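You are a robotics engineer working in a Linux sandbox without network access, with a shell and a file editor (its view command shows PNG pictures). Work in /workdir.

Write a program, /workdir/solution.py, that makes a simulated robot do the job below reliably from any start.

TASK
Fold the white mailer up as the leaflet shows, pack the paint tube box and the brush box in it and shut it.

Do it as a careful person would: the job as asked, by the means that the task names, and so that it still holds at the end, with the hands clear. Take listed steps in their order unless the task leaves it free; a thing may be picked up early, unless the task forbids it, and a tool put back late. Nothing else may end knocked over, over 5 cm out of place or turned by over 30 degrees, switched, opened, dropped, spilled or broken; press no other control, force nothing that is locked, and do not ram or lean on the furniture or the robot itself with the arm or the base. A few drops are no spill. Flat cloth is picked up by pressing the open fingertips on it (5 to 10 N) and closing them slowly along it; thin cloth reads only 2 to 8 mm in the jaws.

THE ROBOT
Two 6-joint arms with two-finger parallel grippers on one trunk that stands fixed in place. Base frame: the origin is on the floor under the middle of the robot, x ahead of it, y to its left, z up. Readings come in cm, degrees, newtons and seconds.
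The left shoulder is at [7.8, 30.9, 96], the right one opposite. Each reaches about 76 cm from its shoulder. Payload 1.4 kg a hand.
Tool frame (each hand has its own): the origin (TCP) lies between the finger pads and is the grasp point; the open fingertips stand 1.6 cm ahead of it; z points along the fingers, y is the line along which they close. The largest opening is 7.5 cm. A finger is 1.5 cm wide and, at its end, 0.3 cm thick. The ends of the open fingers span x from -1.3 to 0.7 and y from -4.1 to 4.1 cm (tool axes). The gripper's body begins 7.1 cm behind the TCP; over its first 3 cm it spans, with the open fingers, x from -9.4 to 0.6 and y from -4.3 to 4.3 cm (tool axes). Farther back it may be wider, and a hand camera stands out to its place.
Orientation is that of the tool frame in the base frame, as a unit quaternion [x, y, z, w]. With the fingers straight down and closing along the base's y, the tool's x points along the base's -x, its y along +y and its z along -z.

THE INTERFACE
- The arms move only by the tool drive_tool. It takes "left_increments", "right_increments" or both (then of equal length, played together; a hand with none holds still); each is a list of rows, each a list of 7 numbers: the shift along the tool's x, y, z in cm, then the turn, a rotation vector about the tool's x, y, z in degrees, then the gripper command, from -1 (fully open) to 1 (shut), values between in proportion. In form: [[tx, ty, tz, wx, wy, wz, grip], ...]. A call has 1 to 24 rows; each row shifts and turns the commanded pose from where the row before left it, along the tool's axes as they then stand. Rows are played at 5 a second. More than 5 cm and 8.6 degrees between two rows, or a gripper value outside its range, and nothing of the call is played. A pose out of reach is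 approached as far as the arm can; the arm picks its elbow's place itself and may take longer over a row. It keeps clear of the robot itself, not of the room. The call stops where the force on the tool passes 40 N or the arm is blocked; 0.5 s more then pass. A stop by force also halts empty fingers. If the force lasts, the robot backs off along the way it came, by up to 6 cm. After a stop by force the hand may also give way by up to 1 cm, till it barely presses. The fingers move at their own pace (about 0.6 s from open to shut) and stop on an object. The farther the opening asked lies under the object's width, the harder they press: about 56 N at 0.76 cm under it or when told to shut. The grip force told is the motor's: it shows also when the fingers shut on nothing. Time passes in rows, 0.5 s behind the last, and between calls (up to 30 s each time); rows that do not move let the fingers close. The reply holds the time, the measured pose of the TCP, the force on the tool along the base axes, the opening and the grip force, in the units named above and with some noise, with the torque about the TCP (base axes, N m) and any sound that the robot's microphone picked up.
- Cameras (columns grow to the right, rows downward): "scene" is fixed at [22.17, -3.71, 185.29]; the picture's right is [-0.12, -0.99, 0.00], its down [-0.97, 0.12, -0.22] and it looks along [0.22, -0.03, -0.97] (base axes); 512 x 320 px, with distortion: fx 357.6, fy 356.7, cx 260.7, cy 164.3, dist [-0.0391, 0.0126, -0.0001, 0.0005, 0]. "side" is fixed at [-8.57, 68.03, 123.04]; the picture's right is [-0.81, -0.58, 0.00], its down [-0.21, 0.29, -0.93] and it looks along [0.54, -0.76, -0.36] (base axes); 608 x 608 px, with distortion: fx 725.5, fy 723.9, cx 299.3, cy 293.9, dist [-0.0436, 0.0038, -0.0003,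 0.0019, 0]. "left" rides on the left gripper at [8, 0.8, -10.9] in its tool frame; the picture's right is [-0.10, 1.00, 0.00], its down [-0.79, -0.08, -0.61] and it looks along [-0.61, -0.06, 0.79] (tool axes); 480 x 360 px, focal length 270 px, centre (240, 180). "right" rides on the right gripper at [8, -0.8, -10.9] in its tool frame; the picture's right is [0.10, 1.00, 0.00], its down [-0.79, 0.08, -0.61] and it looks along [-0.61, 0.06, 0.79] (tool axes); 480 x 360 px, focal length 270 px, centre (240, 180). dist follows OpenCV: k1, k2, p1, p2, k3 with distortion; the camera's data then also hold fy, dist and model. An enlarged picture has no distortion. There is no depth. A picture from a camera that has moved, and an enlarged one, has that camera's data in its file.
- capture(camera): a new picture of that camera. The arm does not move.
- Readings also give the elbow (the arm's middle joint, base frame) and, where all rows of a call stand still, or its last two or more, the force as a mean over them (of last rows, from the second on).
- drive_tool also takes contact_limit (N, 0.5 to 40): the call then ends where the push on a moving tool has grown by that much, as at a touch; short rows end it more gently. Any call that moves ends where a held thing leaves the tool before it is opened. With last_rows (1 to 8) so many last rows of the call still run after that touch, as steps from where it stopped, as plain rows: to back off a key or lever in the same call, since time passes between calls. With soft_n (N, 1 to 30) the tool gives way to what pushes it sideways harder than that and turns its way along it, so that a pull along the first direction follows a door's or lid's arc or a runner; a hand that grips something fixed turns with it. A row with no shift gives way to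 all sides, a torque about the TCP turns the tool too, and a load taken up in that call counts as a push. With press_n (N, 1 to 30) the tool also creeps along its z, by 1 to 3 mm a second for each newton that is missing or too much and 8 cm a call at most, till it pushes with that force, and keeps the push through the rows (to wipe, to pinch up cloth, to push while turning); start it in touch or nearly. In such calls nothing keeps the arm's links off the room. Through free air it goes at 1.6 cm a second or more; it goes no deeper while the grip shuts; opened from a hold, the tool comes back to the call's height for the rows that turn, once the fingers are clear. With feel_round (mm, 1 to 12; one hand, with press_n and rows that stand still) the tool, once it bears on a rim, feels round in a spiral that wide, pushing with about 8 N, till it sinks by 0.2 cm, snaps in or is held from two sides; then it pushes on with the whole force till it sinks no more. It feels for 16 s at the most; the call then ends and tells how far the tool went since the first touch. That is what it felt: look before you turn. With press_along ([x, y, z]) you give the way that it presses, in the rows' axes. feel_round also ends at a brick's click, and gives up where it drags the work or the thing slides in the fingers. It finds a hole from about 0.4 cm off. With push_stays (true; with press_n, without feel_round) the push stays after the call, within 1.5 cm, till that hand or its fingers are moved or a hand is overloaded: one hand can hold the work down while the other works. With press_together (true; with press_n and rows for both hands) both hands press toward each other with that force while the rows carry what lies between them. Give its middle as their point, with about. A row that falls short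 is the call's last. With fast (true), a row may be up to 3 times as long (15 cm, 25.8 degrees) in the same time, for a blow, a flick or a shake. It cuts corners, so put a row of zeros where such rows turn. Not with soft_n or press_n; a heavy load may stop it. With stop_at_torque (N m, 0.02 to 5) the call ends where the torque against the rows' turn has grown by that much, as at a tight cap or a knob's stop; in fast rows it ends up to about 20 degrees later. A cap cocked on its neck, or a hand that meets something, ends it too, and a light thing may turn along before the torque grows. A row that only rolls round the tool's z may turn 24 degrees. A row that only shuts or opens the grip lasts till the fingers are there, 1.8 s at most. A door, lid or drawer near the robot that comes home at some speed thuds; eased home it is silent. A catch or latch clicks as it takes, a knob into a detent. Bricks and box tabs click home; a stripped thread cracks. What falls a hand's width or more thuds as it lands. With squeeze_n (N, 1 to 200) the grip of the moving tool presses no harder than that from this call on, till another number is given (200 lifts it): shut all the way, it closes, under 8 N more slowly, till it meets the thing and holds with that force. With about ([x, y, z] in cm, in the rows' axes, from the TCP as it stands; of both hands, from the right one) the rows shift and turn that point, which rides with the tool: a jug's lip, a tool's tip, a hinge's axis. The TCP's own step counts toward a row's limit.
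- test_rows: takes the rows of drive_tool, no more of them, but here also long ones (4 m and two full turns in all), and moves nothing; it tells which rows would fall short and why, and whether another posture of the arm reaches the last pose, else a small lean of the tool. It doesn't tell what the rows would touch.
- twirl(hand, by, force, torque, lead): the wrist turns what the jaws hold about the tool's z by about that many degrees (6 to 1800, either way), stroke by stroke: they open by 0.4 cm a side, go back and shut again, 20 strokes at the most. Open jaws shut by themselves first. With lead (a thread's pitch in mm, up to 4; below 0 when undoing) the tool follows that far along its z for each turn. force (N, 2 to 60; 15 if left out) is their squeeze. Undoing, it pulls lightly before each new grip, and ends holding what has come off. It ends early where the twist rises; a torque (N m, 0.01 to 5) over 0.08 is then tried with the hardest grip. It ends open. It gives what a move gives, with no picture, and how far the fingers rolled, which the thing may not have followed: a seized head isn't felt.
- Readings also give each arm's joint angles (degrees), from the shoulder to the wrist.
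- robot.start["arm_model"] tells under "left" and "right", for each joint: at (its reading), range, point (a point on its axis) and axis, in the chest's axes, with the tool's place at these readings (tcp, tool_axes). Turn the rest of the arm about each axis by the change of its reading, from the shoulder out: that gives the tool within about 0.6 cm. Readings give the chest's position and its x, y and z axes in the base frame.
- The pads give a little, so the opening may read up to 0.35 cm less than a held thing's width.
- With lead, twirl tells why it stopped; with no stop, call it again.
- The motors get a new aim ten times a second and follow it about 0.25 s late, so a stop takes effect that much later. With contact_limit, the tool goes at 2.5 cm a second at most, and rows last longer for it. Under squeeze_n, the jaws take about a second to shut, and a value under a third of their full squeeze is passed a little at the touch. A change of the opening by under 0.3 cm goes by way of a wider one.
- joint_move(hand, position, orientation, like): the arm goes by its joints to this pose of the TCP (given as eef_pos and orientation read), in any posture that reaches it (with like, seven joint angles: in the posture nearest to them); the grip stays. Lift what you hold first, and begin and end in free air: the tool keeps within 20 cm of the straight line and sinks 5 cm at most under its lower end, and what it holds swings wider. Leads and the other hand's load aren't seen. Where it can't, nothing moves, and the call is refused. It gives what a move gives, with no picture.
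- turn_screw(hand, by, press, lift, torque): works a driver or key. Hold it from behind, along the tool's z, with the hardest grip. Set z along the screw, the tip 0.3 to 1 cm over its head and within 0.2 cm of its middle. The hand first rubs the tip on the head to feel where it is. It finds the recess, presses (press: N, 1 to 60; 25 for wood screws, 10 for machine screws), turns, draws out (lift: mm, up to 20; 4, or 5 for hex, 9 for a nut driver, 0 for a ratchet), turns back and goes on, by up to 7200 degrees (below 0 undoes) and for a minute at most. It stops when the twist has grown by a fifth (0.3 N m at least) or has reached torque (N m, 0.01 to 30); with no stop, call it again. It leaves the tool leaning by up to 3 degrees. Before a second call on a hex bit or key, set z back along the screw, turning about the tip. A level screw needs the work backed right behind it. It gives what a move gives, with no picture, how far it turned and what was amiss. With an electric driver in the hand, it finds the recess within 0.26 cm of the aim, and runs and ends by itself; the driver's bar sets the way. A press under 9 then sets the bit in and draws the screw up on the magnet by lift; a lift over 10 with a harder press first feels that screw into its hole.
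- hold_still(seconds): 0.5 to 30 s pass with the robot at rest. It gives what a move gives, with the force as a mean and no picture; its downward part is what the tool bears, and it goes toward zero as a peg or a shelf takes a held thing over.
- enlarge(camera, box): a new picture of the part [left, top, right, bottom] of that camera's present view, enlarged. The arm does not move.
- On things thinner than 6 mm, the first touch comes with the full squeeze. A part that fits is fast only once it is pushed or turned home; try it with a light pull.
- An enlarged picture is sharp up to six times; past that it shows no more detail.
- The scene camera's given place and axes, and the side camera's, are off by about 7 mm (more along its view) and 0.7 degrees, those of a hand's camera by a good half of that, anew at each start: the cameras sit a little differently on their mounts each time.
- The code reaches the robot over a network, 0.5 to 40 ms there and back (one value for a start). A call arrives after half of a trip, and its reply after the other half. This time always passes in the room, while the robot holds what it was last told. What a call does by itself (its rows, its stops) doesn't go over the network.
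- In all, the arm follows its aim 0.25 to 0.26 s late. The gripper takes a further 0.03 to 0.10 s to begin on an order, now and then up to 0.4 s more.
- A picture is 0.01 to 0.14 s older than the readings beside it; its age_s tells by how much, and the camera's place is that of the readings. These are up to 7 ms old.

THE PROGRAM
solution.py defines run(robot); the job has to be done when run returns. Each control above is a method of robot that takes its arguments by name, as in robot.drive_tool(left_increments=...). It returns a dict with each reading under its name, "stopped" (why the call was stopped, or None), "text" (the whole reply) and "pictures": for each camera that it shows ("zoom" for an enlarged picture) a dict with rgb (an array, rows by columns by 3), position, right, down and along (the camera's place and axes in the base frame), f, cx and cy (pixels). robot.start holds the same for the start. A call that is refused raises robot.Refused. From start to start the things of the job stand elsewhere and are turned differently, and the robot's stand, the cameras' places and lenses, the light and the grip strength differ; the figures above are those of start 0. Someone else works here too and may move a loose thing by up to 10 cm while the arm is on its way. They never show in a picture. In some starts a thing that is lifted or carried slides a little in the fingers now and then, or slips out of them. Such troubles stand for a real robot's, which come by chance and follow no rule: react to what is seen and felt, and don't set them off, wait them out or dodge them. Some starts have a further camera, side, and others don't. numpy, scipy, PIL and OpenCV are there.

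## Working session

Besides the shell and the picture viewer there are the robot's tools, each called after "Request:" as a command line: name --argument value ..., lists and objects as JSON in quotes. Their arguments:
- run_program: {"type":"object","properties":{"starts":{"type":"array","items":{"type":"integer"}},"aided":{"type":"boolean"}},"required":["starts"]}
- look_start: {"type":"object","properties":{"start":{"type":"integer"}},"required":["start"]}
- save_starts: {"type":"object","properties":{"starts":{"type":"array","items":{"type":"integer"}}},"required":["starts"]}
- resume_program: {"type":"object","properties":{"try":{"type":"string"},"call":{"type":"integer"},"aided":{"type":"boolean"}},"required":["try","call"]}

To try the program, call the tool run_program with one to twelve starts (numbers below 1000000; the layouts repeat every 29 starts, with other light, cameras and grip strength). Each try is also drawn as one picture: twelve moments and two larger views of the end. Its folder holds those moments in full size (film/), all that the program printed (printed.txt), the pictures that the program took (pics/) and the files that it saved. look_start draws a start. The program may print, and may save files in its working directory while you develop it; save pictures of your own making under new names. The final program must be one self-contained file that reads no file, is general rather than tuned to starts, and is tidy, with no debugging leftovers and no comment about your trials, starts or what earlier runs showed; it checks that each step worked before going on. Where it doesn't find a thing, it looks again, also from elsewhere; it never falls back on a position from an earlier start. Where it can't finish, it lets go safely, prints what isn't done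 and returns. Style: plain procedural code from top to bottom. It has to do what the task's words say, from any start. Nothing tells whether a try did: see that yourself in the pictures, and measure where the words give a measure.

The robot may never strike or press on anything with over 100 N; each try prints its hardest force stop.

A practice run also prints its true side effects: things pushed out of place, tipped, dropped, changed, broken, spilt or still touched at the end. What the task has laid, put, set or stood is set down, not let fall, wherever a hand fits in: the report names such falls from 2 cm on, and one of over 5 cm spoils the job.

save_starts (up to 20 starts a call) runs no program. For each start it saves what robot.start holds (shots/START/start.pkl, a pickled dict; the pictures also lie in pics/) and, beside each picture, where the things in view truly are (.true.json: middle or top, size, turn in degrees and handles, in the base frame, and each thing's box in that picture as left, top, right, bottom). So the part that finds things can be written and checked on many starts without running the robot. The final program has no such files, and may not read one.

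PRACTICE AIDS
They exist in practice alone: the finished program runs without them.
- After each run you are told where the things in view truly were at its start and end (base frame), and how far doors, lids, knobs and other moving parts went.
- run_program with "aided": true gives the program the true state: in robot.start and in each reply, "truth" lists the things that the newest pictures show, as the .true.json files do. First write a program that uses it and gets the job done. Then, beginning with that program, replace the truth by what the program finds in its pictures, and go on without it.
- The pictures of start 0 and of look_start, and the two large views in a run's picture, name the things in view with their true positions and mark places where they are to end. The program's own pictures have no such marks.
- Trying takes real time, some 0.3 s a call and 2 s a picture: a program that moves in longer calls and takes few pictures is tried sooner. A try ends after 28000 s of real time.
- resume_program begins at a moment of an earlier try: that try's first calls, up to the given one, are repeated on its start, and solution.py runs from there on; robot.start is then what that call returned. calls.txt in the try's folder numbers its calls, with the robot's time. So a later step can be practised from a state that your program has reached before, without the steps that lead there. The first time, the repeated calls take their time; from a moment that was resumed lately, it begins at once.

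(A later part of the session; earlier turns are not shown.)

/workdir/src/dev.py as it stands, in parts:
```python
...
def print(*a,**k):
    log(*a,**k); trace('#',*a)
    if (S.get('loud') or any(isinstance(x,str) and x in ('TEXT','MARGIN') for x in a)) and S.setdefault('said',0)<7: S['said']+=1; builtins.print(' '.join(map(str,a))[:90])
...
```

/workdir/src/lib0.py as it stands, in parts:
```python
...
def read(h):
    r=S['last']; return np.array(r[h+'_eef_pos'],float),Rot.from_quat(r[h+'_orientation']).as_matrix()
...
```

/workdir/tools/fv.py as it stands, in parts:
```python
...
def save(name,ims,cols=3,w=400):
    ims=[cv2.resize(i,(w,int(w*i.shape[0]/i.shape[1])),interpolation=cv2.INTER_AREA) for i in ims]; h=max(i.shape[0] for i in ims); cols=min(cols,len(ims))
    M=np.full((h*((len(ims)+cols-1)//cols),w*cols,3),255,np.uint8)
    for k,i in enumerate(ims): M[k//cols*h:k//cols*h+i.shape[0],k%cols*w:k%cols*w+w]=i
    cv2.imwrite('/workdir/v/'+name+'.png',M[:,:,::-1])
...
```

```bash
cd /workdir && cp solution.py bak/solution_083.py && md5sum solution.py && ls runs/083_start20 runs/083_start20/film && python3 -c "
from PIL import Image
im=Image.open('runs/083_start20/film.png'); print(im.size)
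import glob
for f in sorted(glob.glob('runs/083_start20/film/*')): 
    try: print(f, Image.open(f).size)
    except Exception as e: print(f)
"; for d in runs/083_*; do echo $d: $(cat $d/printed.txt); done
```

```text
ef5aa18ca807b0d44d6938ec42d1df06  solution.py
runs/083_start20:
calls.txt
film
film.png
pics
printed.txt
solution.py

runs/083_start20/film:
00_0s.png
01_26s.png
02_49s.png
03_69s.png
04_94s.png
05_154s.png
06_201s.png
07_252s.png
08_313s.png
09_365s.png
10_453s.png
11_545s.png
(1280, 1000)
runs/083_start20/film/00_0s.png (640, 400)
runs/083_start20/film/01_26s.png (640, 400)
runs/083_start20/film/02_49s.png (640, 400)
runs/083_start20/film/03_69s.png (640, 400)
runs/083_start20/film/04_94s.png (640, 400)
runs/083_start20/film/05_154s.png (640, 400)
runs/083_start20/film/06_201s.png (640, 400)
runs/083_start20/film/07_252s.png (640, 400)
runs/083_start20/film/08_313s.png (640, 400)
runs/083_start20/film/09_365s.png (640, 400)
runs/083_start20/film/10_453s.png (640, 400)
runs/083_start20/film/11_545s.png (640, 400)
runs/083_start20: The mailer is folded, packed and shut.
runs/083_start205: The mailer is folded, packed and shut.
runs/083_start21: The mailer is folded, packed and shut.
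runs/083_start210: The mailer is folded, packed and shut.
runs/083_start218: The mailer is folded, packed and shut.
runs/083_start22: The mailer is folded, packed and shut.
runs/083_start23: The mailer is folded, packed and shut.
runs/083_start24: The mailer is folded, packed and shut.
runs/083_start25: The mailer is folded, packed and shut.
runs/083_start26: The mailer is folded, packed and shut.
runs/083_start27: The mailer is folded, packed and shut.
runs/083_start28: The mailer is folded, packed and shut.
```

View /workdir/runs/083_start22/film.png

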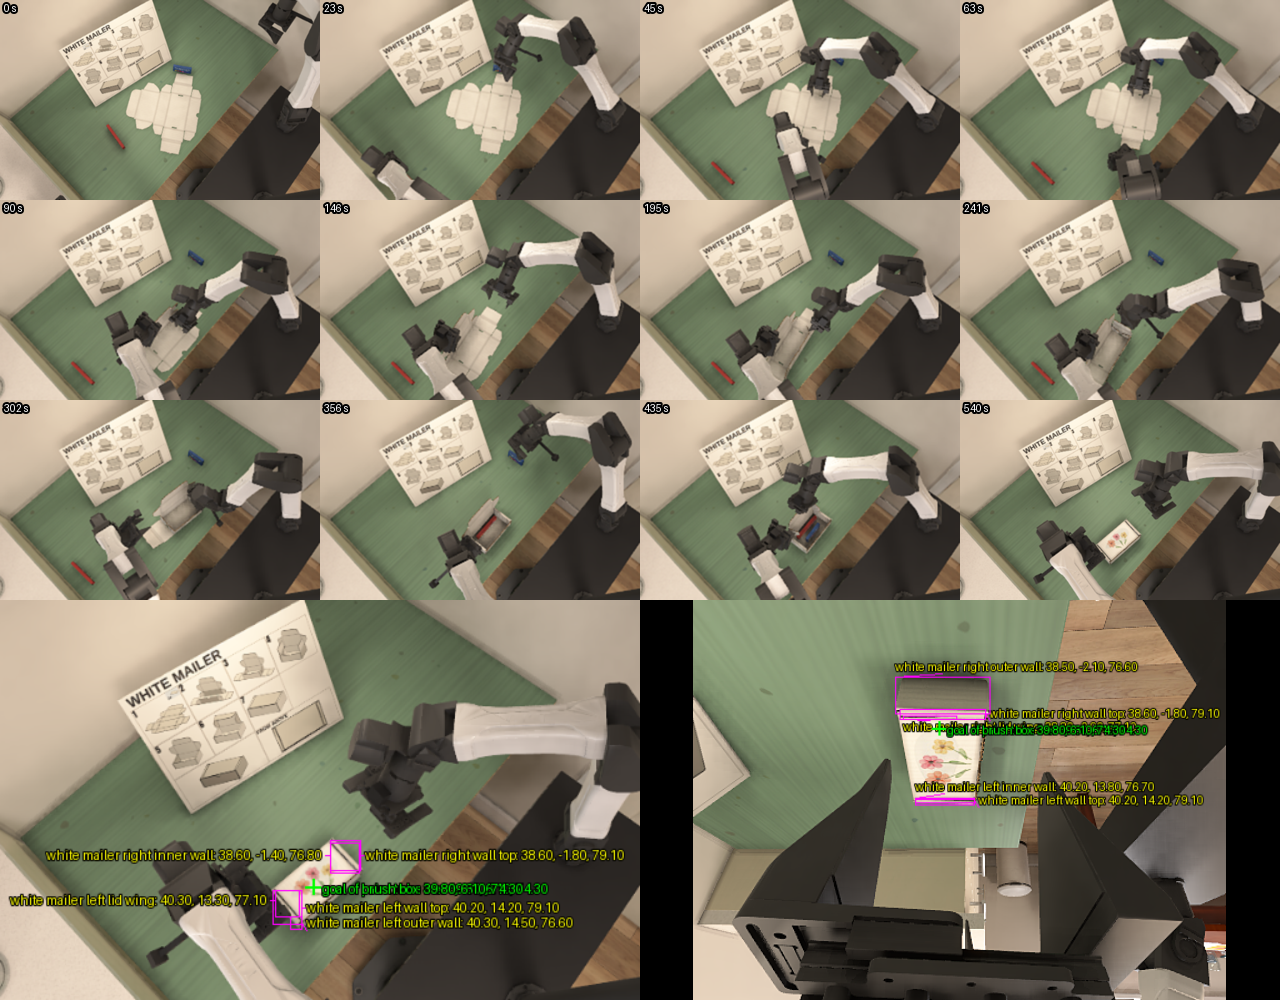

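```bash
cd /workdir && ls runs/083_start20/pics | tail -12; tail -15 runs/083_start20/calls.txt | cut -c1-200; python3 -c "
from PIL import Image, ImageDraw
import glob
S=[20,21,22,23,24,25,26,27,28,205,210,218]
W=Image.new('RGB',(1280,900))
for i,s in enumerate(S):
    f=sorted(glob.glob(f'runs/083_start{s}/film/*'))[-1]
    im=Image.open(f).convert('RGB').crop((200,150,440,375)).resize((320,300),Image.LANCZOS)
    ImageDraw.Draw(im).text((4,4),str(s),fill='yellow')
    W.paste(im,((i%4)*320,(i//4)*300))
W.save('v/end083.png')
"
```

```text
371_zoom.json
371_zoom.png
372_left.json
372_left.png
373_right.json
373_right.png
383_zoom.json
383_zoom.png
384_left.json
384_left.png
385_right.json
385_right.png
330 493.1 s drive_tool
331 496.9 s drive_tool
332 496.9 s enlarge
333 496.9 s capture
334 496.9 s capture
335 498.9 s drive_tool
336 501.6 s drive_tool
337 514.1 s hold_still
338 515.9 s drive_tool
339 521.0 s drive_tool
340 524.1 s drive_tool
341 544.6 s hold_still
342 544.6 s enlarge
343 544.7 s capture
344 544.7 s capture
```

View /workdir/v/end083.png

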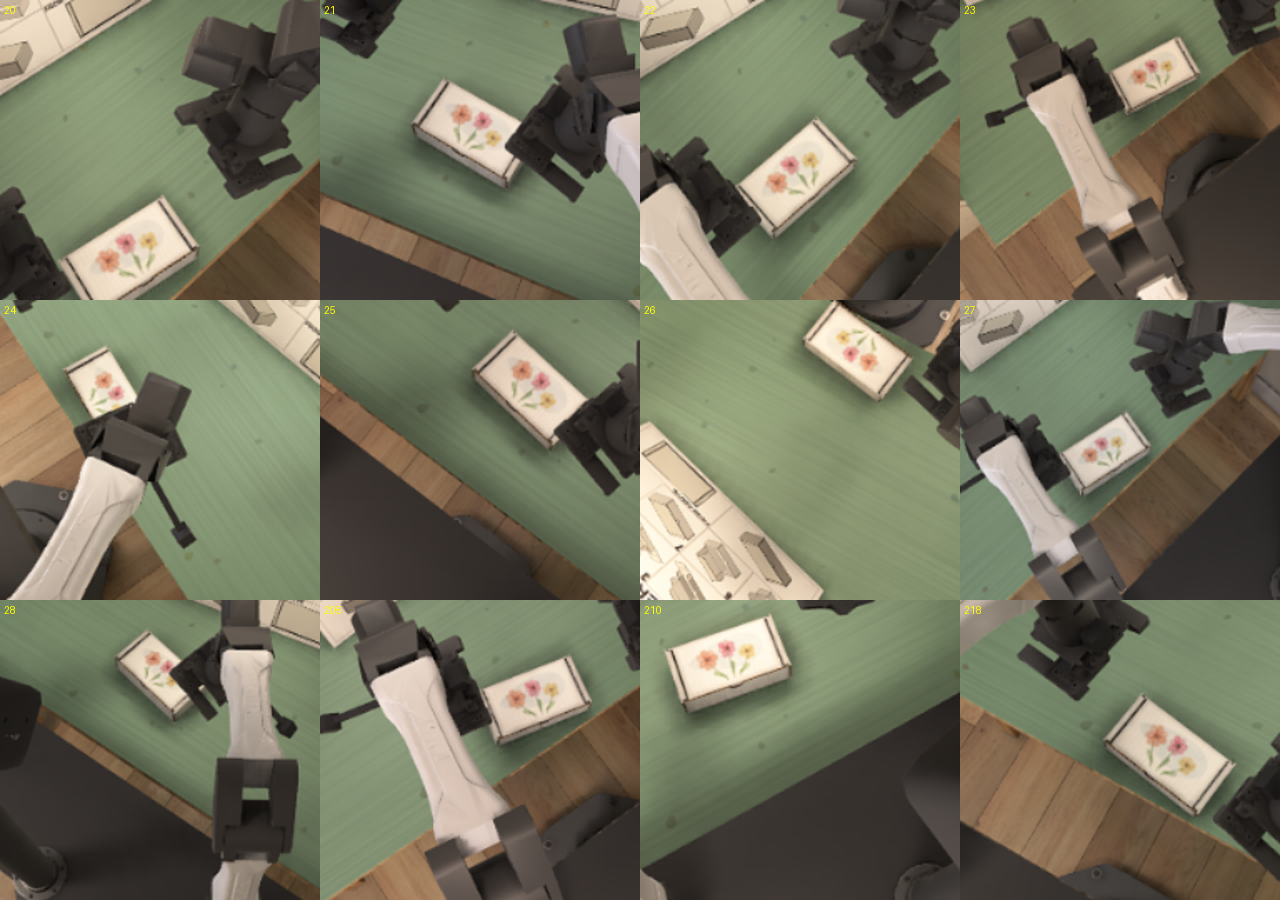

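```bash
cd /workdir && cat fin/i_lid.py
```

```text
# ---------------------------------------------------------------- wings, tuck flap and lid

LID_STATES = ((91, 89), (75, 89), (55, 89), (55, 45), (38, 80), (35, 50), (18, 80), (10, 55))  # lid, tuck flap


def at_lid_top(hand, gap, force=ZERO):
    s, up = SIDE[hand], wall_up(BACK, max(82, S['angles']['back'] + S['angles']['lid']))
    return target(on_panel('lid', 16.3, s), flat_on([0, s, 0], up, 32), gap, force)


def over_lid_top(hand, gap, aside=0):
    return eased(hand, shifted(backed_off(at_lid_top(hand, gap), 8.3), 0, aside * SIDE[hand], 0))


def on_rim(out=0, up=0, newtons=0, gap=.9):
    """The left hand on top of the left side wall."""
    return at_side(1, 7.85 + out - (gap - .9) / 2, 5.1 + up, 35, gap, [0, -.1 * newtons, -newtons], ahead=20, u=-1)


def hold_rim():
    """Press the tray down by its left wall, and make sure that the hand stays on top of it."""
    def bears(way):
        go({LEFT: way}, rows=3)
        return S[LEFT]['aim'][0][2] - now(LEFT)[0][2] < .7

    for out in (0, -.3, .2, -.5):
        if bears([on_rim(3, 3), on_rim(1.5, .5), on_rim(out, .5), on_rim(out, 0, 4)]) and bears(on_rim(out, 0, 9)):
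            return
        go({LEFT: [(*now(LEFT), 2, ZERO), on_rim(1.5, 1.5, 0, 2), on_rim(3, 3)]}, rows=4)
        measure()
    raise RuntimeError('the tray cannot be held down')


def fold_wings():
    """One hand holds the lid by its top while the other folds a wing in."""
    expect({'lid': 3})
    for worker, holder in ((RIGHT, LEFT), (LEFT, RIGHT)):
        s, wing = SIDE[worker], worker + ' wing'
        for _ in range(3):
            go({holder: [over_lid_top(holder, 5, 5), over_lid_top(holder, 5)],
                worker: target([5, 17 * s, 14], flat_on([0, s, 0], UP, 62), 4, ZERO)}, turn=8)
            measure('lid', 'back')
            go({holder: [over_lid_top(holder, 5), at_lid_top(holder, 5)], worker: jaws_to(SHUT)}, rows=2)
            go({holder: [at_lid_top(holder, 2), shut(at_lid_top(holder, .3))]}, rows=3, hold=1)
            if jaws(holder) > .1:
                break
            go({holder: over_lid_top(holder, SHUT)})
        else:
            raise RuntimeError('the lid cannot be held')
        go({holder: shut(at_lid_top(holder, .3, [0, 1.5 * s, -11]))}, rows=2)
        for nudge in NUDGES:
            measure('lid', 'back', wing)
            up, _, inward = panel_axes('lid')
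            pinched = fold_flap(worker, on_panel('lid', 13.6, 7.27 * s), nudge, [0, s, 0], inward, up,
                                lean=65, push=2.4, radius=2.8)
            measure(wing, 'lid', guesses=[{wing: a} for a in ((98,) if pinched else (20, 55))])
            if pinched and S['angles'][wing] > 80:
                break
        else:
            raise RuntimeError(f'the {wing} does not stay in')
        go({holder: shut(at_lid_top(holder, .3))}, rows=2)
        if worker == LEFT:
            set_box(max(39.5, S['edge'] + 7), 6.5, -11)
            go({worker: on_rim(9, 9), holder: shut(at_lid_top(holder, .3))}, step=1)
        go({holder: [at_lid_top(holder, 4), over_lid_top(holder, 4)]}, rows=3)


def at_tuck(lid, tuck, gap=SHUT, newtons=0):
    up = panel_axes('tuck', lid=lid, tuck=tuck)[0]
    return target(on_panel('tuck', 20, -2, lid=lid, tuck=tuck), flat_on([0, -1, 0], up, 42), gap, -newtons * UP)


def lift_lid():
    """Stand a half-shut lid upright again, with the jaws loosely round its tuck flap."""
    def round_tuck(part, gap, inside=0):
        point = on_panel('tuck', 19.8, -2, inside, lid=part * S['angles']['lid'])
        return target(point, flat_on([0, -1, 0], wall_up(FRONT, 38), 46), gap, ZERO)

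    entry = round_tuck(1, 7, .5)
    go({RIGHT: [shifted(entry, 0, -8, 4), shifted(entry, 0, -6.5, 0), entry]}, turn=8, rows=3)
    go({RIGHT: [round_tuck(.7, 4), round_tuck(.35, 2.5), round_tuck(0, 2)]}, rows=3)
    expect({'lid': 0, 'tuck': 52})


def bend_tuck():
    for _ in range(3):
        if S['angles']['lid'] > 20:
            lift_lid()
        else:
            around = at_tuck(S['angles']['lid'], S['angles']['tuck'], 5)
            go({RIGHT: [backed_off(around, 5), around]}, rows=3)
        lid, tuck = S['angles']['lid'], S['angles']['tuck']
        go({RIGHT: [at_tuck(lid, tuck, 2), at_tuck(lid, tuck)]}, rows=3, hold=1)
        expect({'back': 85})
        go({RIGHT: [at_tuck(a, max(b, tuck), SHUT, newtons) for a, b, newtons in
                    ((-6, 25, 1), (-15, 50, 3), (-24, 75, 4), (-33, 100, 5), (-41, 121, 5.5))]}, rows=2, hold=3)
        bent = jaws(RIGHT) > .1
        go({RIGHT: [at_tuck(-12, 86, SHUT, 2), at_tuck(27, 53), at_tuck(9, 59)]}, rows=3)
        loose = at_tuck(9, 59, 3)
        go({RIGHT: [loose, backed_off(loose, 6), shifted(backed_off(loose, 6), 0, -3, 3)]}, rows=3)
        expect({'lid': 3, 'tuck': 64})
        if bent:
            measure('lid', 'back', guesses=[{'back': a} for a in (87, 81)])
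            return
        measure('lid', 'tuck', guesses=[{'tuck': 2}, {'tuck': 28}, {}, {'lid': 28}, {'lid': 50}])
    raise RuntimeError('the tuck flap does not stay bent')


def fold_tuck():
    """With the tray held down by its rim, the right hand bends the tuck flap over."""
    go({LEFT: on_rim(3, 3), RIGHT: backed_off(at_tuck(3, 0, 5), 5)}, turn=8)
    expect({'tuck': 0})
    measure('lid', 'back', 'left wing', 'right wing')
    hold_rim()
    bend_tuck()


def astride(point, slope, gap, force=ZERO):
    """The right hand with its front finger at a point and the other one gap farther back, up a slope."""
    R = flat_on([0, -1, 0], wall_swing(BACK, slope), 54)
    return target(point + gap / 2 * wall_up(BACK, slope) - .6 * R[:, 0], R, gap, force)


def fork(lid, tuck, below=2, down=0, ahead=0, loose=0):
    """The open right hand over the fold between lid and tuck flap, a finger on each, which keeps the flap bent."""
    front = on_panel('tuck', 20.6, 3, -HALF - loose, lid=lid, tuck=tuck)
    span = on_panel('lid', 17.8 - below, 3, -HALF - loose, lid=lid) - front
    up, _, inward = panel_axes('lid', lid=lid)
    goals = [astride(front, max(steepest, atan(span[2], span[0])), np.linalg.norm(span), ahead * inward - down * up)
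             for steepest in range(-42, -23, 3)]
    return max(goals, key=lambda goal: min(room(RIGHT, goal), 6))


def forked():
    """The angles of lid and tuck flap that the right hand's fingers tell."""
    def slope(d):
        return atan(-d[0], d[2]) + np.degrees(HALF / np.hypot(d[0], d[2]))

    tip, R = pose_in_box(now(RIGHT))
    middle, half = tip + .6 * R[:, 0], R[:, 1] * np.sign(R[0, 1] + R[2, 1] / 2) * jaws(RIGHT) / 2
    lean = slope(middle + half - on_panel('lid', 9.3, 0))
    lid = lean + 90 - S['angles']['back']
    return lid, (slope(middle - half - on_panel('lid', 17.8, 0, lid=lid)) - lean) % 360


def on_lid(lid, slope, gap, ahead=0, down=0):
    """The right hand's rear finger on top of the lid."""
    return astride(on_panel('lid', 15.8, 2.5, -HALF, lid=lid) - gap * wall_up(BACK, slope), slope, gap,
                   [ahead, 0, -down])


def backstop(off=0, newtons=0):
    """The left hand behind the back wall, which keeps the tray from sliding."""
    R = rot(-6 * UP) @ flat_on([0, 1, 0], wall_up(BACK, 86), 40, -1)
    return target(on_panel('back', 9.3, 4.6) + [.55 + off, 0, -.9], R, SHUT, [-newtons, 0, 0])


def lower_lid():
    """Take lid and tuck flap in the fork and lower them, with the flap bent enough to pass inside the front wall."""
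    lid, tuck = S['angles']['lid'], S['angles']['tuck']
    loose, touching = fork(lid, tuck, 1.3, loose=1.2), fork(lid + 5, tuck, 1.3, .5)
    aim, ahead, down = max(25, lid + S['angles']['back'] - 70), .8, 4.4
    go({RIGHT: [shifted(loose, 0, -3, 3.5), loose]}, turn=8)
    expect({'back': 91})
    go({RIGHT: [touching, fork(aim - 6, 76, 1.7, 2.2), fork(aim, 90, 2, 3.7)]}, rows=3)
    for k in range(16):
        lid, tuck = forked()
        if aim == 73 and tuck > 96:
            break
        ahead = np.clip(ahead + .1 * np.clip(aim - lid - 2, -12, 8), -2.5, 4)
        down = np.clip(down + .06 * np.clip(116 - tuck, -15, 12), 2.5, 9)
        bent = k == 0 or tuck > min(110, 89 + .45 * lid)
        aim = lid + 12 if bent else min(lid + 3, 50)
        aim = 73 if aim > 67 else aim
        go({RIGHT: fork(aim, 104 if k or tuck > 103 else 98, 2, down, ahead)}, rows=3)
    go({RIGHT: [on_lid(73, 25, 3.3, 2, 4.5), on_lid(76, 4, 3.8, 1, 5), on_lid(80, 0, 5.6, 0, 5)]}, rows=3)


def square_front():
    """With the lid held down, press the front wall against the tuck flap till its crease has set."""
    go({LEFT: [backstop(1.5), backstop(.1)], RIGHT: [on_lid(91, 0, 6.2, 0, 7), on_lid(91, 18, 6.2, 0, 7)]}, rows=3)
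    go({LEFT: [backstop(), backstop(0, 2), backstop(0, 4.5)],
        RIGHT: [on_lid(91, 20, 4.6, 1, 7), on_lid(91, 22, 3.5, 3, 7), on_lid(91, 24, 2.8, 5, 7)]}, rows=3, hold=2)
    wait(12)
    go({LEFT: [backstop(.1), backstop(1.5)], RIGHT: [on_lid(91, 14, 5.6, 0, 4), on_lid(91, 0, 5.6, 0, 2)]}, rows=3)


def shut_lid():
    """Tuck the lid in and press it home, then see with the hands clear that it doesn't spring back."""
    for attempt in range(4):
        if S['angles']['lid'] < 65:
            if attempt:
                go({LEFT: on_rim(9, 7)}, turn=8)
                hold_rim()
                bend_tuck()
            lower_lid()
            go({LEFT: [on_rim(.2, .2, 0, 2), on_rim(1.8, 1.6, 0, 2)]}, rows=3)
        else:
            go({LEFT: on_rim(9, 7), RIGHT: on_lid(60, 0, 5.6)}, turn=8)
        go({RIGHT: on_lid(91, 0, 5.6, 0, 8)}, rows=4)
        go({LEFT: [shifted(backstop(2), -1.5, 10, 3), shifted(backstop(2), 0, 5, 1)]}, turn=8)
        too_high = now(RIGHT)[0][2] - S[RIGHT]['aim'][0][2]
        if too_high < .9:
            expect({'lid': 91, 'tuck': 89})
            measure()
            square_front()
        top = on_lid(91, 0, 5.6)
        go({LEFT: [shifted(backstop(1.5), 0, 6, 2.5), target([-1, 17, 12], flank(1, 25, 20))],
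            RIGHT: [shifted(top, 0, 0, 1.5 + too_high), shifted(top, 0, -1, 6), shifted(top, 0, -8, 9)]}, rows=3)
        go({hand: eased(hand, target([-1, 16 * s, 19], pointing(-90 * s, 20, 90 * s), OPEN, ZERO))
            for hand, s in SIDE.items()}, turn=8)
        wait(20)
        measure('lid', 'tuck', 'front', guesses=[{'lid': lid, 'tuck': tuck} for lid, tuck in LID_STATES])
        if S['angles']['lid'] > 78 and too_high < .45:
            return
    raise RuntimeError('the lid does not stay shut')


# ---------------------------------------------------------------- the job

STEPS = (('find the mailer', calibrate),
         ('move the two boxes aside', clear_table),
         ('take up the mailer', raise_back_off_table),
         ('raise the lid', take_lid),
         ('fold the back wall', crease_back),
         ('raise the front wall', take_front),
         ('fold the front wall', crease_front),
         ('fold the first two ears', fold_ears),
         ('roll the first side wall', fold_side),
         ('change hands', change_hands),
         ('fold the other two ears', fold_ears),
         ('roll the other side wall', fold_side),
         ('pack the two boxes', pack_items),
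         ('fold the wings', fold_wings),
         ('fold the tuck flap', fold_tuck),
         ('shut the lid', shut_lid))


def put_down_item():
    hand = S['carrier']
    if hand:
        go({hand: over_item(hand, S['spots'][hand], 0, 24, SHUT, 7.5)})
        set_aside(hand, 24)


def ease_off():
    go({hand: (*now(hand), jaws(hand) + 2, ZERO) for hand in HANDS}, rows=4, hold=2, squeeze_n=200)


def draw_back(hand):
    for way in (-now(hand)[1][:, 2], UP):
        tip, R = now(hand)
        goals = [(tip + length * way, R) for length in (7, 5, 3, 1)]
        go({hand: max(goals, key=lambda goal: min(room(hand, goal), 1))})


def let_go():
    """Set a carried item down, open the jaws and draw the hands back, as far as each of these can be done."""
    for action, *arguments in ((put_down_item,), (ease_off,), (draw_back, LEFT), (draw_back, RIGHT)):
        try:
            action(*arguments)
        except (RuntimeError, ValueError, S['robot'].Refused) as trouble:
            print(f'While letting go: {trouble}.')


def run(robot):
    S.clear()
    S.update(robot=robot, last=robot.start, angles={}, items={}, tints={}, holder=None, carrier=None, upset=False)
    S['scene error'] = np.zeros(6)
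    for hand in HANDS:
        S[hand] = {'errors': np.zeros(12), 'mount': ZERO, 'gap': OPEN}
        resync(hand)
    S['overview'] = as_view('scene', robot.start['pictures']['scene'])
    for k, (_, step) in enumerate(STEPS):
        try:
            step()
        except (RuntimeError, ValueError, robot.Refused) as trouble:
            print(f'Stopped: {trouble}. Not done:', ', '.join(name for name, _ in STEPS[k:]))
            let_go()
            return
    print('The mailer is folded, packed and shut.')
```

```bash
cd /workdir && python3 -c "
from PIL import Image, ImageDraw
import glob
S=[20,21,22,23,24,25,26,27,28,205,210,218]
W=Image.new('RGB',(1280,840))
for i,s in enumerate(S):
    f=sorted(glob.glob(f'runs/083_start{s}/pics/*_right.png'))[-1]
    im=Image.open(f).convert('RGB').crop((140,50,332,218)).resize((320,280),Image.LANCZOS)
    ImageDraw.Draw(im).text((4,4),str(s),fill='yellow')
    W.paste(im,((i%4)*320,(i//4)*280))
W.save('v/end083r.png')
"; grep -n -i -E "stop|force" runs/083_start22/calls.txt | head
```

```text
(no output)
```

View /workdir/v/end083r.png

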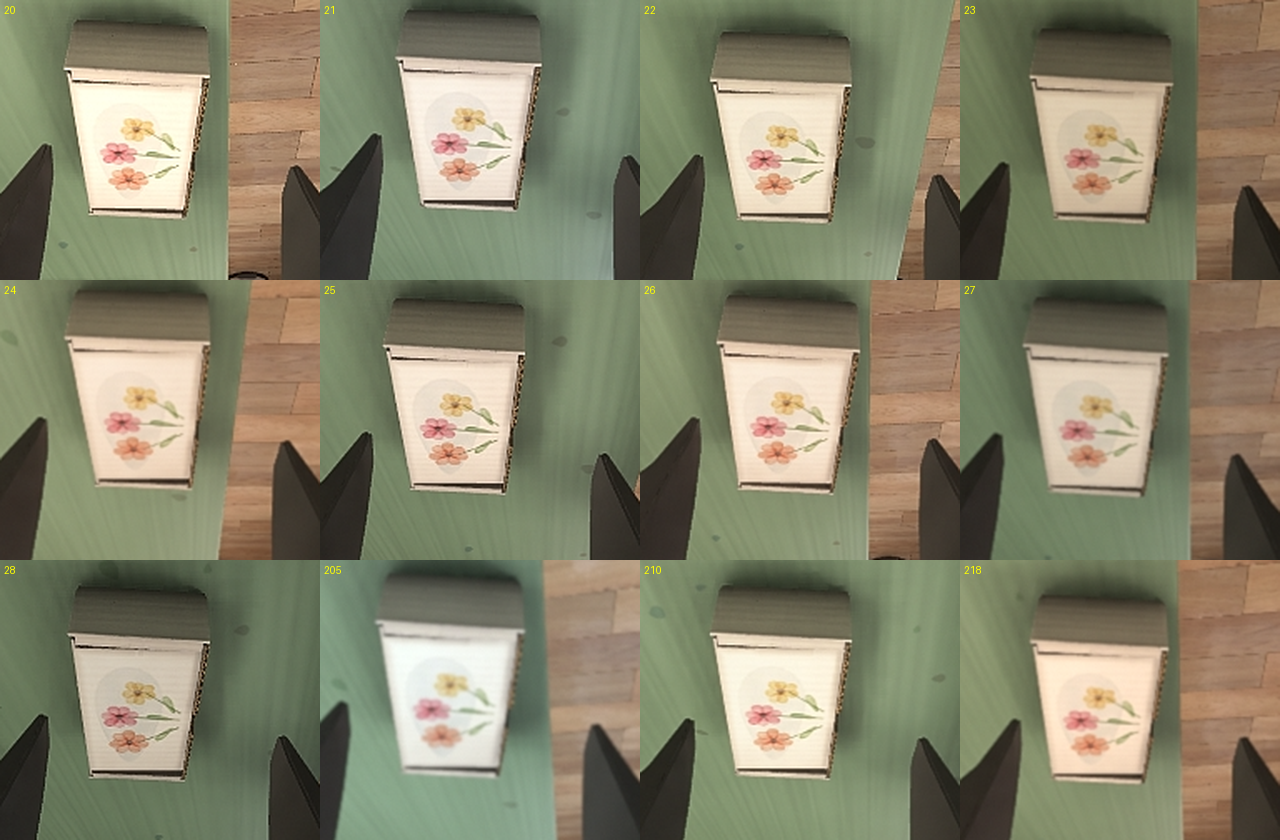

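```bash
cd /workdir && grep -n -E '#|"""' solution.py | cut -c1-170 | head -230; python3 - <<'E'
import ast,re
src=open('/workdir/solution.py').read()
t=ast.parse(src)
names=[n.name for n in t.body if isinstance(n,ast.FunctionDef)]
for n in t.body:
    if isinstance(n,ast.Assign):
        for x in ast.walk(n.targets[0]):
            if isinstance(x,ast.Name): names.append(x.id)
    if isinstance(n,(ast.Import,ast.ImportFrom)):
        names+= [(a.asname or a.name) for a in n.names]
print('unused:',[n for n in names if len(re.findall(r'\b'+n+r'\b',src))<2])
print('classes:',[n.name for n in ast.walk(t) if isinstance(n,ast.ClassDef)])
E
```

```text
1:"""Fold the white mailer, pack the paint tube box and the brush box in it and shut it.
5:"""
19:S = {}  # what the program knows so far: hands, cameras, box pose, fold angles, items
22:# ---------------------------------------------------------------- vectors and frames
42:    """Rotation matrix of a rotation vector."""
51:    """Axes with the given z, and x or y as near as possible to the given one."""
58:    """Tool axes: fingers down, the tool's x toward x_azimuth, then tips tilted toward azimuth."""
63:# ---------------------------------------------------------------- the arms
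65:TIP = np.array([0.0, 0.0, 1.45])  # the fingers' end in the tool frame
75:    """Shoulder, elbow and the two wrist points, and the pose of the TCP, at joint angles q."""
92:    """Joint angles for a pose of the TCP, and how far they lie inside the arm's reach."""
115:    """The pose of the TCP as the motors tell it."""
129:    """Where the fingers' end truly is, given the arm's errors (joints, base shift, tool turn)."""
146:# ---------------------------------------------------------------- the mailer as hinged panels
148:HALF = 0.15  # half the card's thickness
156:    """name: (parent, point on the hinge, hinge axis, outline on the flat blank, anticlockwise)."""
187:    """Each panel's (R, t), taking points of the flat blank to the box frame."""
198:    """Points along both faces' rims of a slab, with the outward and the face's direction at each."""
223:    """The mailer in the base frame: rim samples, faces, and each hinge's point and axis."""
232:# ---------------------------------------------------------------- pictures
234:TABLE_TINT = 0.09  # how far the table's colour index lies over the card's
235:FINGER_ENDS = np.array([[.6, -3.86, 1.3], [.6, 3.86, 1.3]])  # of the open fingers, in the tool frame
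241:    """Pixel places and depths of points."""
254:    """An image's values at rows of pixel places."""
260:    """Mask of what flat polygons, or the hulls of point sets, cover in a view."""
291:    """Point sets whose hulls hold an arm and its gripper, with a margin round the fingers."""
309:    """A picture with its colour index, and with the readings that belong to it."""
324:    """The view with its camera shifted, and turned about its pivot."""
330:    """The view from its camera's calibrated place, with a mask of what the arms leave free."""
344:    """The view with a map that is 0 on the card and 1 on the green table, and the items masked."""
351:    """Where each pixel's ray meets a level plane (lens distortion left aside)."""
363:    """The table's colour index in one camera: the upper of the levels seen in the work area."""
369:    """The x of the table's near edge."""
376:    """The rim samples that lie on a model's outline: numbers, 3-D normals, pixels, normals there, cm a pixel."""
394:    """How many pixels outward of each place the nearest step from card to table lies; NaN for none."""
408:    """The shift and turn on the table that lay the model's outline best on the picture's."""
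425:    """Fit pose, fold angles and small camera errors to the mailer's outline in all views at once.
429:    """
466:    """The pixel places of the open fingers' ends, or None where they don't stand out."""
486:    """How far a hand's camera sits off its given place, from its views of the open fingers."""
496:    """Fit both arms' errors and the flat blank's pose to the hand cameras' views of it.
499:    """
530:    """Points on the hull of the largest patch of a colour, except where it is cut off; and its pixels."""
545:    """Fit a block to points on its outline. Returns the mean miss in cm, its centre and its axes."""
566:    """The place of a hand's item on the table, the azimuth of its length, and whether it stands on edge."""
584:# ---------------------------------------------------------------- moving
585:# A target is (place of the fingers' end, tool axes, jaw opening, force to exert) in the base frame;
586:# a part that is None or left out stays as it was.
589:STIFFNESS = np.array([80, 80, 80, 10, 10, 10.0])  # of the joints, in N m a radian
590:LAG_UP = np.array([.29, .58, .52, .42, .38, .42])  # how far each joint trails a rising command
593:                 [-4.45, 0, -13], [-4.45, 0, -17]])  # camera, gripper body and wrist in the tool frame
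609:    """A target given in the box frame."""
619:    """A target turned about a point and shifted, all in the box frame."""
634:    """About how many cm a target leaves to the end of the arm's reach and to the trunk."""
644:    """The target, leant just enough toward or from the shoulder to leave room."""
651:    """Take the measured pose for the commanded one, as the robot does after a stop."""
656:    """Metres that the fingers' end moves for a radian of each joint, a row a joint."""
662:    """Cut the hands' lists of targets into equally many small steps."""
679:    """What to command so that the soft, trailing joints follow a way and exert its forces."""
695:    """One call's rows from the start poses through the poses from first on, and the pose each row leads to."""
713:    """Move hands together through their targets, in steps of at most so many cm and degrees and at least
714:    so many rows a target, then hold for some rows. One stop is followed up slowly. Returns what was heard."""
743:    """Bring the commanded pose back to the hand after it fell short."""
755:    """After an upset the commanded pose is known only roughly; a hand in free air shows where it lies."""
764:    """Add force till a loaded hand is at its aim or over it. Returns that force in the box frame."""
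780:    """Keep still while bent card sets or springs back."""
784:# ---------------------------------------------------------------- looking
786:STANCES = ((28, 22), (30, 36), (24, 14))  # x and |y| of places high above the table
800:    """An enlarged view of the scene camera round a point of the box frame."""
818:    """The flat blank's pose in a view of the scene camera; the arms make way if it doesn't show."""
834:    """Find the blank and use it as a pattern to learn the errors of the arms and the cameras."""
865:    """The best fit from some poses and guesses of the angles: score, pose, angles and length on bare table."""
878:    """Find the mailer's place and the angles of some hinges anew. Returns the views."""
902:    """Note where along the mailer the holding hand now has it."""
913:    """Look for a hand's item from above, from one place after another."""
923:# ---------------------------------------------------------------- handling the two items
924:# Each hand has its own item; S['items'][hand] is its place, the azimuth of its length, and whether it stands.
927:    """An item's length, width across the jaws and height, as it stands or lies."""
945:    """Hover behind an item till the hand's camera finds it where expected. Returns the hand's tilt."""
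961:    """Pick an item up and take it along way(tilt); fetch it anew if it is missed or slips out."""
980:    """Set the carried item down at its place beside the work."""
989:    """Move both items out of the way of the folding."""
1003:# ---------------------------------------------------------------- places and hand poses on the mailer
1004:# s is 1 for the left side and -1 for the right. One hand holds the mailer, the other works on it.
1011:    """The holding hand's side, that hand, and the working hand."""
1045:    """Tool axes that close across the box, with the fingers leant inward from side s, and ahead."""
1050:    """Tool axes with the fingers in a panel's plane, coming from above and leant from outward."""
1056:    """The holding hand's target where it took hold of the mailer."""
1060:# ---------------------------------------------------------------- back wall and lid
1063:    """The hand on side s with the corner of its outer finger at a place by the blank's side flap."""
1069:    """The working hand's open fingers over the floor, when the hand on side s holds."""
1080:    """Plan the flat blank to lie where the hand on side s has room to take it and tilt it."""
1086:    """Slide the flat blank to its station under the fingertips of both hands."""
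1100:    """With the floor pinned, get the jaws on to a side flap. A finger pressed against the flap's edge flips it
1101:    up once, after which it stays just off the table; the second time the finger rolls in under it."""
1138:    """Take the blank by a side and tilt it against the table, so that back wall and lid stay raised a little."""
1165:    """The hand on side s with its lower finger under the lid, which lies in line with the back wall."""
1173:    """The holding hand on the lid, with back wall and lid at these angles to the table."""
1183:    """With the floor pinned, lift the lid upright from below and take hold of it."""
1219:    """Let the upright lid go and take it anew where it belongs."""
1247:    """Plan the mailer to stand on the holding hand's side, where the working hand has room."""
1252:    """Hold the back wall folded far over till its crease has set, then take the mailer to its working place."""
1276:# ---------------------------------------------------------------- front wall
1284:    """Lift the mailer so that the front wall hangs free, pinch it and bend it upright once."""
1308:    """Shut fingers against the outside of the front wall."""
1317:    """Hold the front wall pushed far over till its crease has set, so that it springs back to upright."""
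1341:# ---------------------------------------------------------------- ears and side walls
1343:NUDGES = ((0, 0, 0), (0, 0, -.2), (0, -.4, -.2), (.35, 0, 0), (-.3, .3, -.2), (0, 0, 0))  # outward, inward, up
1344:TAB_PUSHES = ((8, 10), (8, 14), (5, 10), (12, 18), (8, 14), (4, 10), (12, 22), (8, 14))  # squeeze and push, in N
1345:FRESH_ROLL = 4  # after this push, a wall that is still loose is rolled in anew
1349:    """Sweep a flap round its upright hinge with one finger, then pinch it flat against its panel.
1354:    """
1419:    """The hand on side s with its inner finger at a place by the side wall."""
1425:    """After a way that brings the open fingers over a raised side wall, turn its inner part down.
1428:    """
1439:    """From over a side wall that may have sprung back, push it upright and roll it in again."""
1447:    """From over a side wall, press on its top. Returns what was heard."""
1453:    """From under its edge, raise a side wall, roll its inner part over the ears and push the tab home."""
1480:        half_in = k >= 2 and .905 < np.mean(widths[-3:]) < 1.02  # a tab that has found its slot spreads the wall
1497:    """Lift the mailer to get a finger under the working hand's side wall, set it down and roll that wall."""
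1524:    """From astride a finished side wall, take hold of it."""
1531:    """Let the held side wall go and take it anew where it belongs."""
1549:    """The working hand takes the finished side wall, and moves the mailer over to its own side."""
1570:# ---------------------------------------------------------------- packing
1573:    """Set the finished tray down between the hands and let go of it."""
1587:    """Whether a hand's item shows in the tray, and nowhere outside it."""
1600:    """How far the held item's middle lies from the fingers' end, in the box frame."""
1611:    """Where a hand's item is in the tray, from a view that shows both; notes whether it still stands."""
1626:    """A hand with its item across the tray; near the lid it is tilted away from it."""
1632:    """Set the held item down in the tray, draw the hand back and return views of the result."""
1644:    """Set a hand's item down across the tray at u, within some play of the middle, so that the wings pass it."""
1673:# ---------------------------------------------------------------- wings, tuck flap and lid
1675:LID_STATES = ((91, 89), (75, 89), (55, 89), (55, 45), (38, 80), (35, 50), (18, 80), (10, 55))  # lid, tuck flap
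1688:    """The left hand on top of the left side wall."""
1693:    """Press the tray down by its left wall, and make sure that the hand stays on top of it."""
1707:    """One hand holds the lid by its top while the other folds a wing in."""
1746:    """Stand a half-shut lid upright again, with the jaws loosely round its tuck flap."""
1782:    """With the tray held down by its rim, the right hand bends the tuck flap over."""
1791:    """The right hand with its front finger at a point and the other one gap farther back, up a slope."""
1797:    """The open right hand over the fold between lid and tuck flap, a finger on each, which keeps the flap bent."""
1807:    """The angles of lid and tuck flap that the right hand's fingers tell."""
1819:    """The right hand's rear finger on top of the lid."""
1825:    """The left hand behind the back wall, which keeps the tray from sliding."""
1831:    """Take lid and tuck flap in the fork and lower them, with the flap bent enough to pass inside the front wall."""
1852:    """With the lid held down, press the front wall against the tuck flap till its crease has set."""
1861:    """Tuck the lid in and press it home, then see with the hands clear that it doesn't spring back."""
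1891:# ---------------------------------------------------------------- the job
1930:    """Set a carried item down, open the jaws and draw the hands back, as far as each of these can be done."""
unused: ['run']
classes: []
```

Request:
run_program --starts '[290,291,293,294,295,296,298,299,300,301,302,303]' --aided false

```text
start 290: the program ran to its end; ended at 512 s after 329 calls; force stops 0; side effects: none; picture: runs/084_start290/film.png
truly, at the start (base frame, cm): white mailer middle [41.1, -4.9, 74.1], turned -91.0 degrees; paint tube box middle [55.9, -25.3, 76.0], turned -133.0 degrees; white mailer inside top [41.5, -4.9, 74.3], turned -91.0 degrees; brush box middle [56.6, 11.4, 75.5], turned -61.0 degrees; white mailer left inner wall middle [41.3, 11.4, 74.1], turned to -0.0 degrees (shut 90.0, open 0.0); white mailer right inner wall middle [40.9, -21.2, 74.1], turned to 0.0 degrees (shut 90.0, open 0.0); white mailer left wall top middle [41.2, 8.7, 74.1], turned to -0.0 degrees (shut 90.0, open 0.0); white mailer right wall top middle [40.9, -18.5, 74.1], turned to -0.0 degrees (shut 90.0, open 0.0); white mailer right front ear middle [34.3, -14.6, 74.1], turned to -0.0 degrees (shut 90.0, open 0.0)
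truly, at the end (base frame, cm): white mailer middle [39.8, 5.4, 74.1], turned -100.0 degrees; paint tube box middle [38.0, 5.6, 76.3], turned -100.0 degrees; white mailer inside top [40.1, 5.4, 74.3], turned -100.0 degrees; brush box middle [41.9, 4.8, 75.8], turned -101.0 degrees; white mailer right wall top middle [38.4, -2.5, 79.1], turned to 79.7 degrees (shut 90.0, open 0.0); white mailer left wall top middle [41.1, 13.3, 79.1], turned to 81.8 degrees (shut 90.0, open 0.0); white mailer right outer wall middle [38.3, -2.8, 76.6], turned to 89.5 degrees (shut 90.0, open 0.0); white mailer right lid wing middle [38.7, -1.6, 77.1], turned to 94.6 degrees (shut 90.0, open 0.0); white mailer right inner wall middle [38.4, -2.1, 76.8], turned to 99.3 degrees (shut 90.0, open 0.0); white mailer right front ear middle [35.8, -2.0, 76.5], turned to 89.3 degrees (shut 90.0, open 0.0); white mailer left outer wall middle [41.2, 13.7, 76.6], turned to 89.5 degrees (shut 90.0, open 0.0); white mailer left lid wing middle [41.1, 12.4, 77.1], turned to 93.5 degrees (shut 90.0, open 0.0); white mailer left inner wall middle [41.1, 13.0, 76.8], turned to 97.3 degrees (shut 90.0, open 0.0); white mailer right back ear middle [40.8, -2.9, 76.4], turned to 89.3 degrees (shut 90.0, open 0.0); white mailer left front ear middle [38.6, 13.8, 76.5], turned to 89.4 degrees (shut 90.0, open 0.0); white mailer left back ear middle [43.6, 12.9, 76.4], turned to 89.3 degrees (shut 90.0, open 0.0)
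truly, parts that move: white mailer left inner wall turns from 90 (shut) to 0 (open) degrees: -0 at the start, -0 to 113.3 on the way, 97.3 at the end; white mailer right inner wall turns from 90 (shut) to 0 (open) degrees: 0 at the start, 0 to 110.9 on the way, 99.3 at the end; white mailer left wall top turns from 90 (shut) to 0 (open) degrees: -0 at the start, -0 to 96 on the way, 81.8 at the end; white mailer right wall top turns from 90 (shut) to 0 (open) degrees: -0 at the start, -0 to 96.6 on the way, 79.7 at the end; white mailer right front ear turns from 90 (shut) to 0 (open) degrees: -0 at the start, -0.9 to 172.1 on the way, 89.3 at the end; white mailer right outer wall turns from 90 (shut) to 0 (open) degrees: -0 at the start, -1.7 to 90.2 on the way, 89.5 at the end; white mailer left front ear turns from 90 (shut) to 0 (open) degrees: -0 at the start, -13.4 to 172 on the way, 89.4 at the end; white mailer front wall turns from 90 (shut) to 0 (open) degrees: 0 at the start, 0 to 142.9 on the way, 89 at the end
The mailer is folded, packed and shut.

start 291: the program ran to its end; ended at 511 s after 327 calls; force stops 0; side effects: none; picture: runs/084_start291/film.png
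truly, at the start (base frame, cm): white mailer middle [46.3, 4.8, 74.1], turned -89.0 degrees; paint tube box middle [60.0, -15.5, 76.0], turned -118.0 degrees; white mailer inside top [46.7, 4.8, 74.3], turned -89.0 degrees; brush box middle [59.7, 21.8, 75.5], turned -52.0 degrees; white mailer left inner wall middle [46.1, 21.1, 74.1], turned to -0.0 degrees (shut 90.0, open 0.0); white mailer left wall top middle [46.2, 18.4, 74.1], turned to -0.0 degrees (shut 90.0, open 0.0)
truly, at the end (base frame, cm): white mailer middle [39.0, 6.0, 74.1], turned -98.0 degrees; paint tube box middle [37.5, 6.1, 76.3], turned -100.0 degrees; white mailer inside top [39.4, 5.9, 74.3], turned -98.0 degrees; brush box middle [40.8, 5.9, 75.8], turned -100.0 degrees; white mailer right wall top middle [37.8, -2.0, 79.1], turned to 84.4 degrees (shut 90.0, open 0.0); white mailer left wall top middle [40.1, 13.9, 79.1], turned to 80.3 degrees (shut 90.0, open 0.0); white mailer right outer wall middle [37.8, -2.3, 76.6], turned to 89.4 degrees (shut 90.0, open 0.0); white mailer left outer wall middle [40.2, 14.2, 76.6], turned to 89.5 degrees (shut 90.0, open 0.0); white mailer right lid wing middle [38.1, -1.1, 77.1], turned to 92.3 degrees (shut 90.0, open 0.0); white mailer right front ear middle [35.3, -1.6, 76.5], turned to 89.3 degrees (shut 90.0, open 0.0); white mailer right inner wall middle [37.9, -1.6, 76.7], turned to 94.7 degrees (shut 90.0, open 0.0); white mailer left lid wing middle [40.1, 13.0, 77.1], turned to 92.7 degrees (shut 90.0, open 0.0); white mailer left inner wall middle [40.1, 13.5, 76.8], turned to 98.7 degrees (shut 90.0, open 0.0); white mailer left back ear middle [42.6, 13.5, 76.4], turned to 89.3 degrees (shut 90.0, open 0.0); white mailer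 left front ear middle [37.6, 14.3, 76.5], turned to 89.3 degrees (shut 90.0, open 0.0); white mailer right back ear middle [40.3, -2.3, 76.4], turned to 89.3 degrees (shut 90.0, open 0.0)
truly, parts that move: white mailer left inner wall turns from 90 (shut) to 0 (open) degrees: -0 at the start, -0 to 112.6 on the way, 98.7 at the end; white mailer left wall top turns from 90 (shut) to 0 (open) degrees: -0 at the start, -0 to 97.5 on the way, 80.3 at the end; white mailer left front ear turns from 90 (shut) to 0 (open) degrees: -0 at the start, -0.9 to 172 on the way, 89.3 at the end; white mailer left outer wall turns from 90 (shut) to 0 (open) degrees: -0 at the start, -1.9 to 90.6 on the way, 89.5 at the end; white mailer right front ear turns from 90 (shut) to 0 (open) degrees: -0 at the start, -14.5 to 172 on the way, 89.3 at the end; white mailer front wall turns from 90 (shut) to 0 (open) degrees: 0 at the start, 0 to 143.4 on the way, 89.5 at the end; white mailer right inner wall turns from 90 (shut) to 0 (open) degrees: 0 at the start, 0 to 113.6 on the way, 94.7 at the end; white mailer right wall top turns from 90 (shut) to 0 (open) degrees: -0 at the start, -0 to 96.1 on the way, 84.4 at the end
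The mailer is folded, packed and shut.

start 293: the program ran to its end; ended at 530 s after 331 calls; force stops 0; side effects: none; picture: runs/084_start293/film.png
truly, at the start (base frame, cm): white mailer middle [46.5, 9.5, 74.1], turned -102.0 degrees; paint tube box middle [61.1, -14.5, 76.0], turned -175.0 degrees; white mailer inside top [46.9, 9.4, 74.3], turned -102.0 degrees; brush box middle [62.3, 25.2, 75.5], turned -14.0 degrees; white mailer left front ear middle [42.0, 20.5, 74.1], turned to -0.0 degrees (shut 90.0, open 0.0); white mailer left inner wall middle [49.9, 25.4, 74.1], turned to -0.0 degrees (shut 90.0, open 0.0); white mailer left wall top middle [49.3, 22.8, 74.1], turned to -0.0 degrees (shut 90.0, open 0.0); white mailer right inner wall middle [43.1, -6.5, 74.1], turned to 0.0 degrees (shut 90.0, open 0.0)
truly, at the end (base frame, cm): white mailer middle [38.8, 5.8, 74.1], turned -98.0 degrees; paint tube box middle [37.6, 6.3, 76.3], turned -98.0 degrees; white mailer inside top [39.2, 5.7, 74.3], turned -98.0 degrees; brush box middle [40.9, 5.4, 75.8], turned -98.0 degrees; white mailer right wall top middle [37.8, -2.2, 79.1], turned to 79.7 degrees (shut 90.0, open 0.0); white mailer left wall top middle [39.9, 13.7, 79.1], turned to 82.5 degrees (shut 90.0, open 0.0); white mailer right outer wall middle [37.7, -2.5, 76.6], turned to 89.5 degrees (shut 90.0, open 0.0); white mailer right front ear middle [35.2, -1.8, 76.5], turned to 89.3 degrees (shut 90.0, open 0.0); white mailer right lid wing middle [38.1, -1.3, 77.1], turned to 93.4 degrees (shut 90.0, open 0.0); white mailer right inner wall middle [37.8, -1.8, 76.8], turned to 99.3 degrees (shut 90.0, open 0.0); white mailer left outer wall middle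 [39.9, 14.1, 76.6], turned to 89.5 degrees (shut 90.0, open 0.0); white mailer left lid wing middle [39.9, 12.8, 77.1], turned to 93.4 degrees (shut 90.0, open 0.0); white mailer left inner wall middle [39.8, 13.3, 76.8], turned to 96.6 degrees (shut 90.0, open 0.0); white mailer right back ear middle [40.3, -2.5, 76.4], turned to 89.3 degrees (shut 90.0, open 0.0); white mailer left back ear middle [42.4, 13.4, 76.4], turned to 89.3 degrees (shut 90.0, open 0.0); white mailer left front ear middle [37.3, 14.1, 76.5], turned to 89.3 degrees (shut 90.0, open 0.0)
truly, parts that move: white mailer left front ear turns from 90 (shut) to 0 (open) degrees: -0 at the start, -17.9 to 172 on the way, 89.3 at the end; white mailer left inner wall turns from 90 (shut) to 0 (open) degrees: -0 at the start, -0 to 113.5 on the way, 96.6 at the end; white mailer left wall top turns from 90 (shut) to 0 (open) degrees: -0 at the start, -0 to 95.5 on the way, 82.5 at the end; white mailer right inner wall turns from 90 (shut) to 0 (open) degrees: 0 at the start, 0 to 112.4 on the way, 99.3 at the end; white mailer front wall turns from 90 (shut) to 0 (open) degrees: 0 at the start, 0 to 144.6 on the way, 89 at the end; white mailer left outer wall turns from 90 (shut) to 0 (open) degrees: -0 at the start, -0 to 90.5 on the way, 89.5 at the end; white mailer right front ear turns from 90 (shut) to 0 (open) degrees: -0 at the start, -6.1 to 172.1 on the way, 89.3 at the end; white mailer right wall top turns from 90 (shut) to 0 (open) degrees: -0 at the start, -0 to 86.8 on the way, 79.7 at the end
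The mailer is folded, packed and shut.

start 294: the program ran to its end; ended at 549 s after 342 calls; force stops 0; side effects: none; picture: runs/084_start294/film.png
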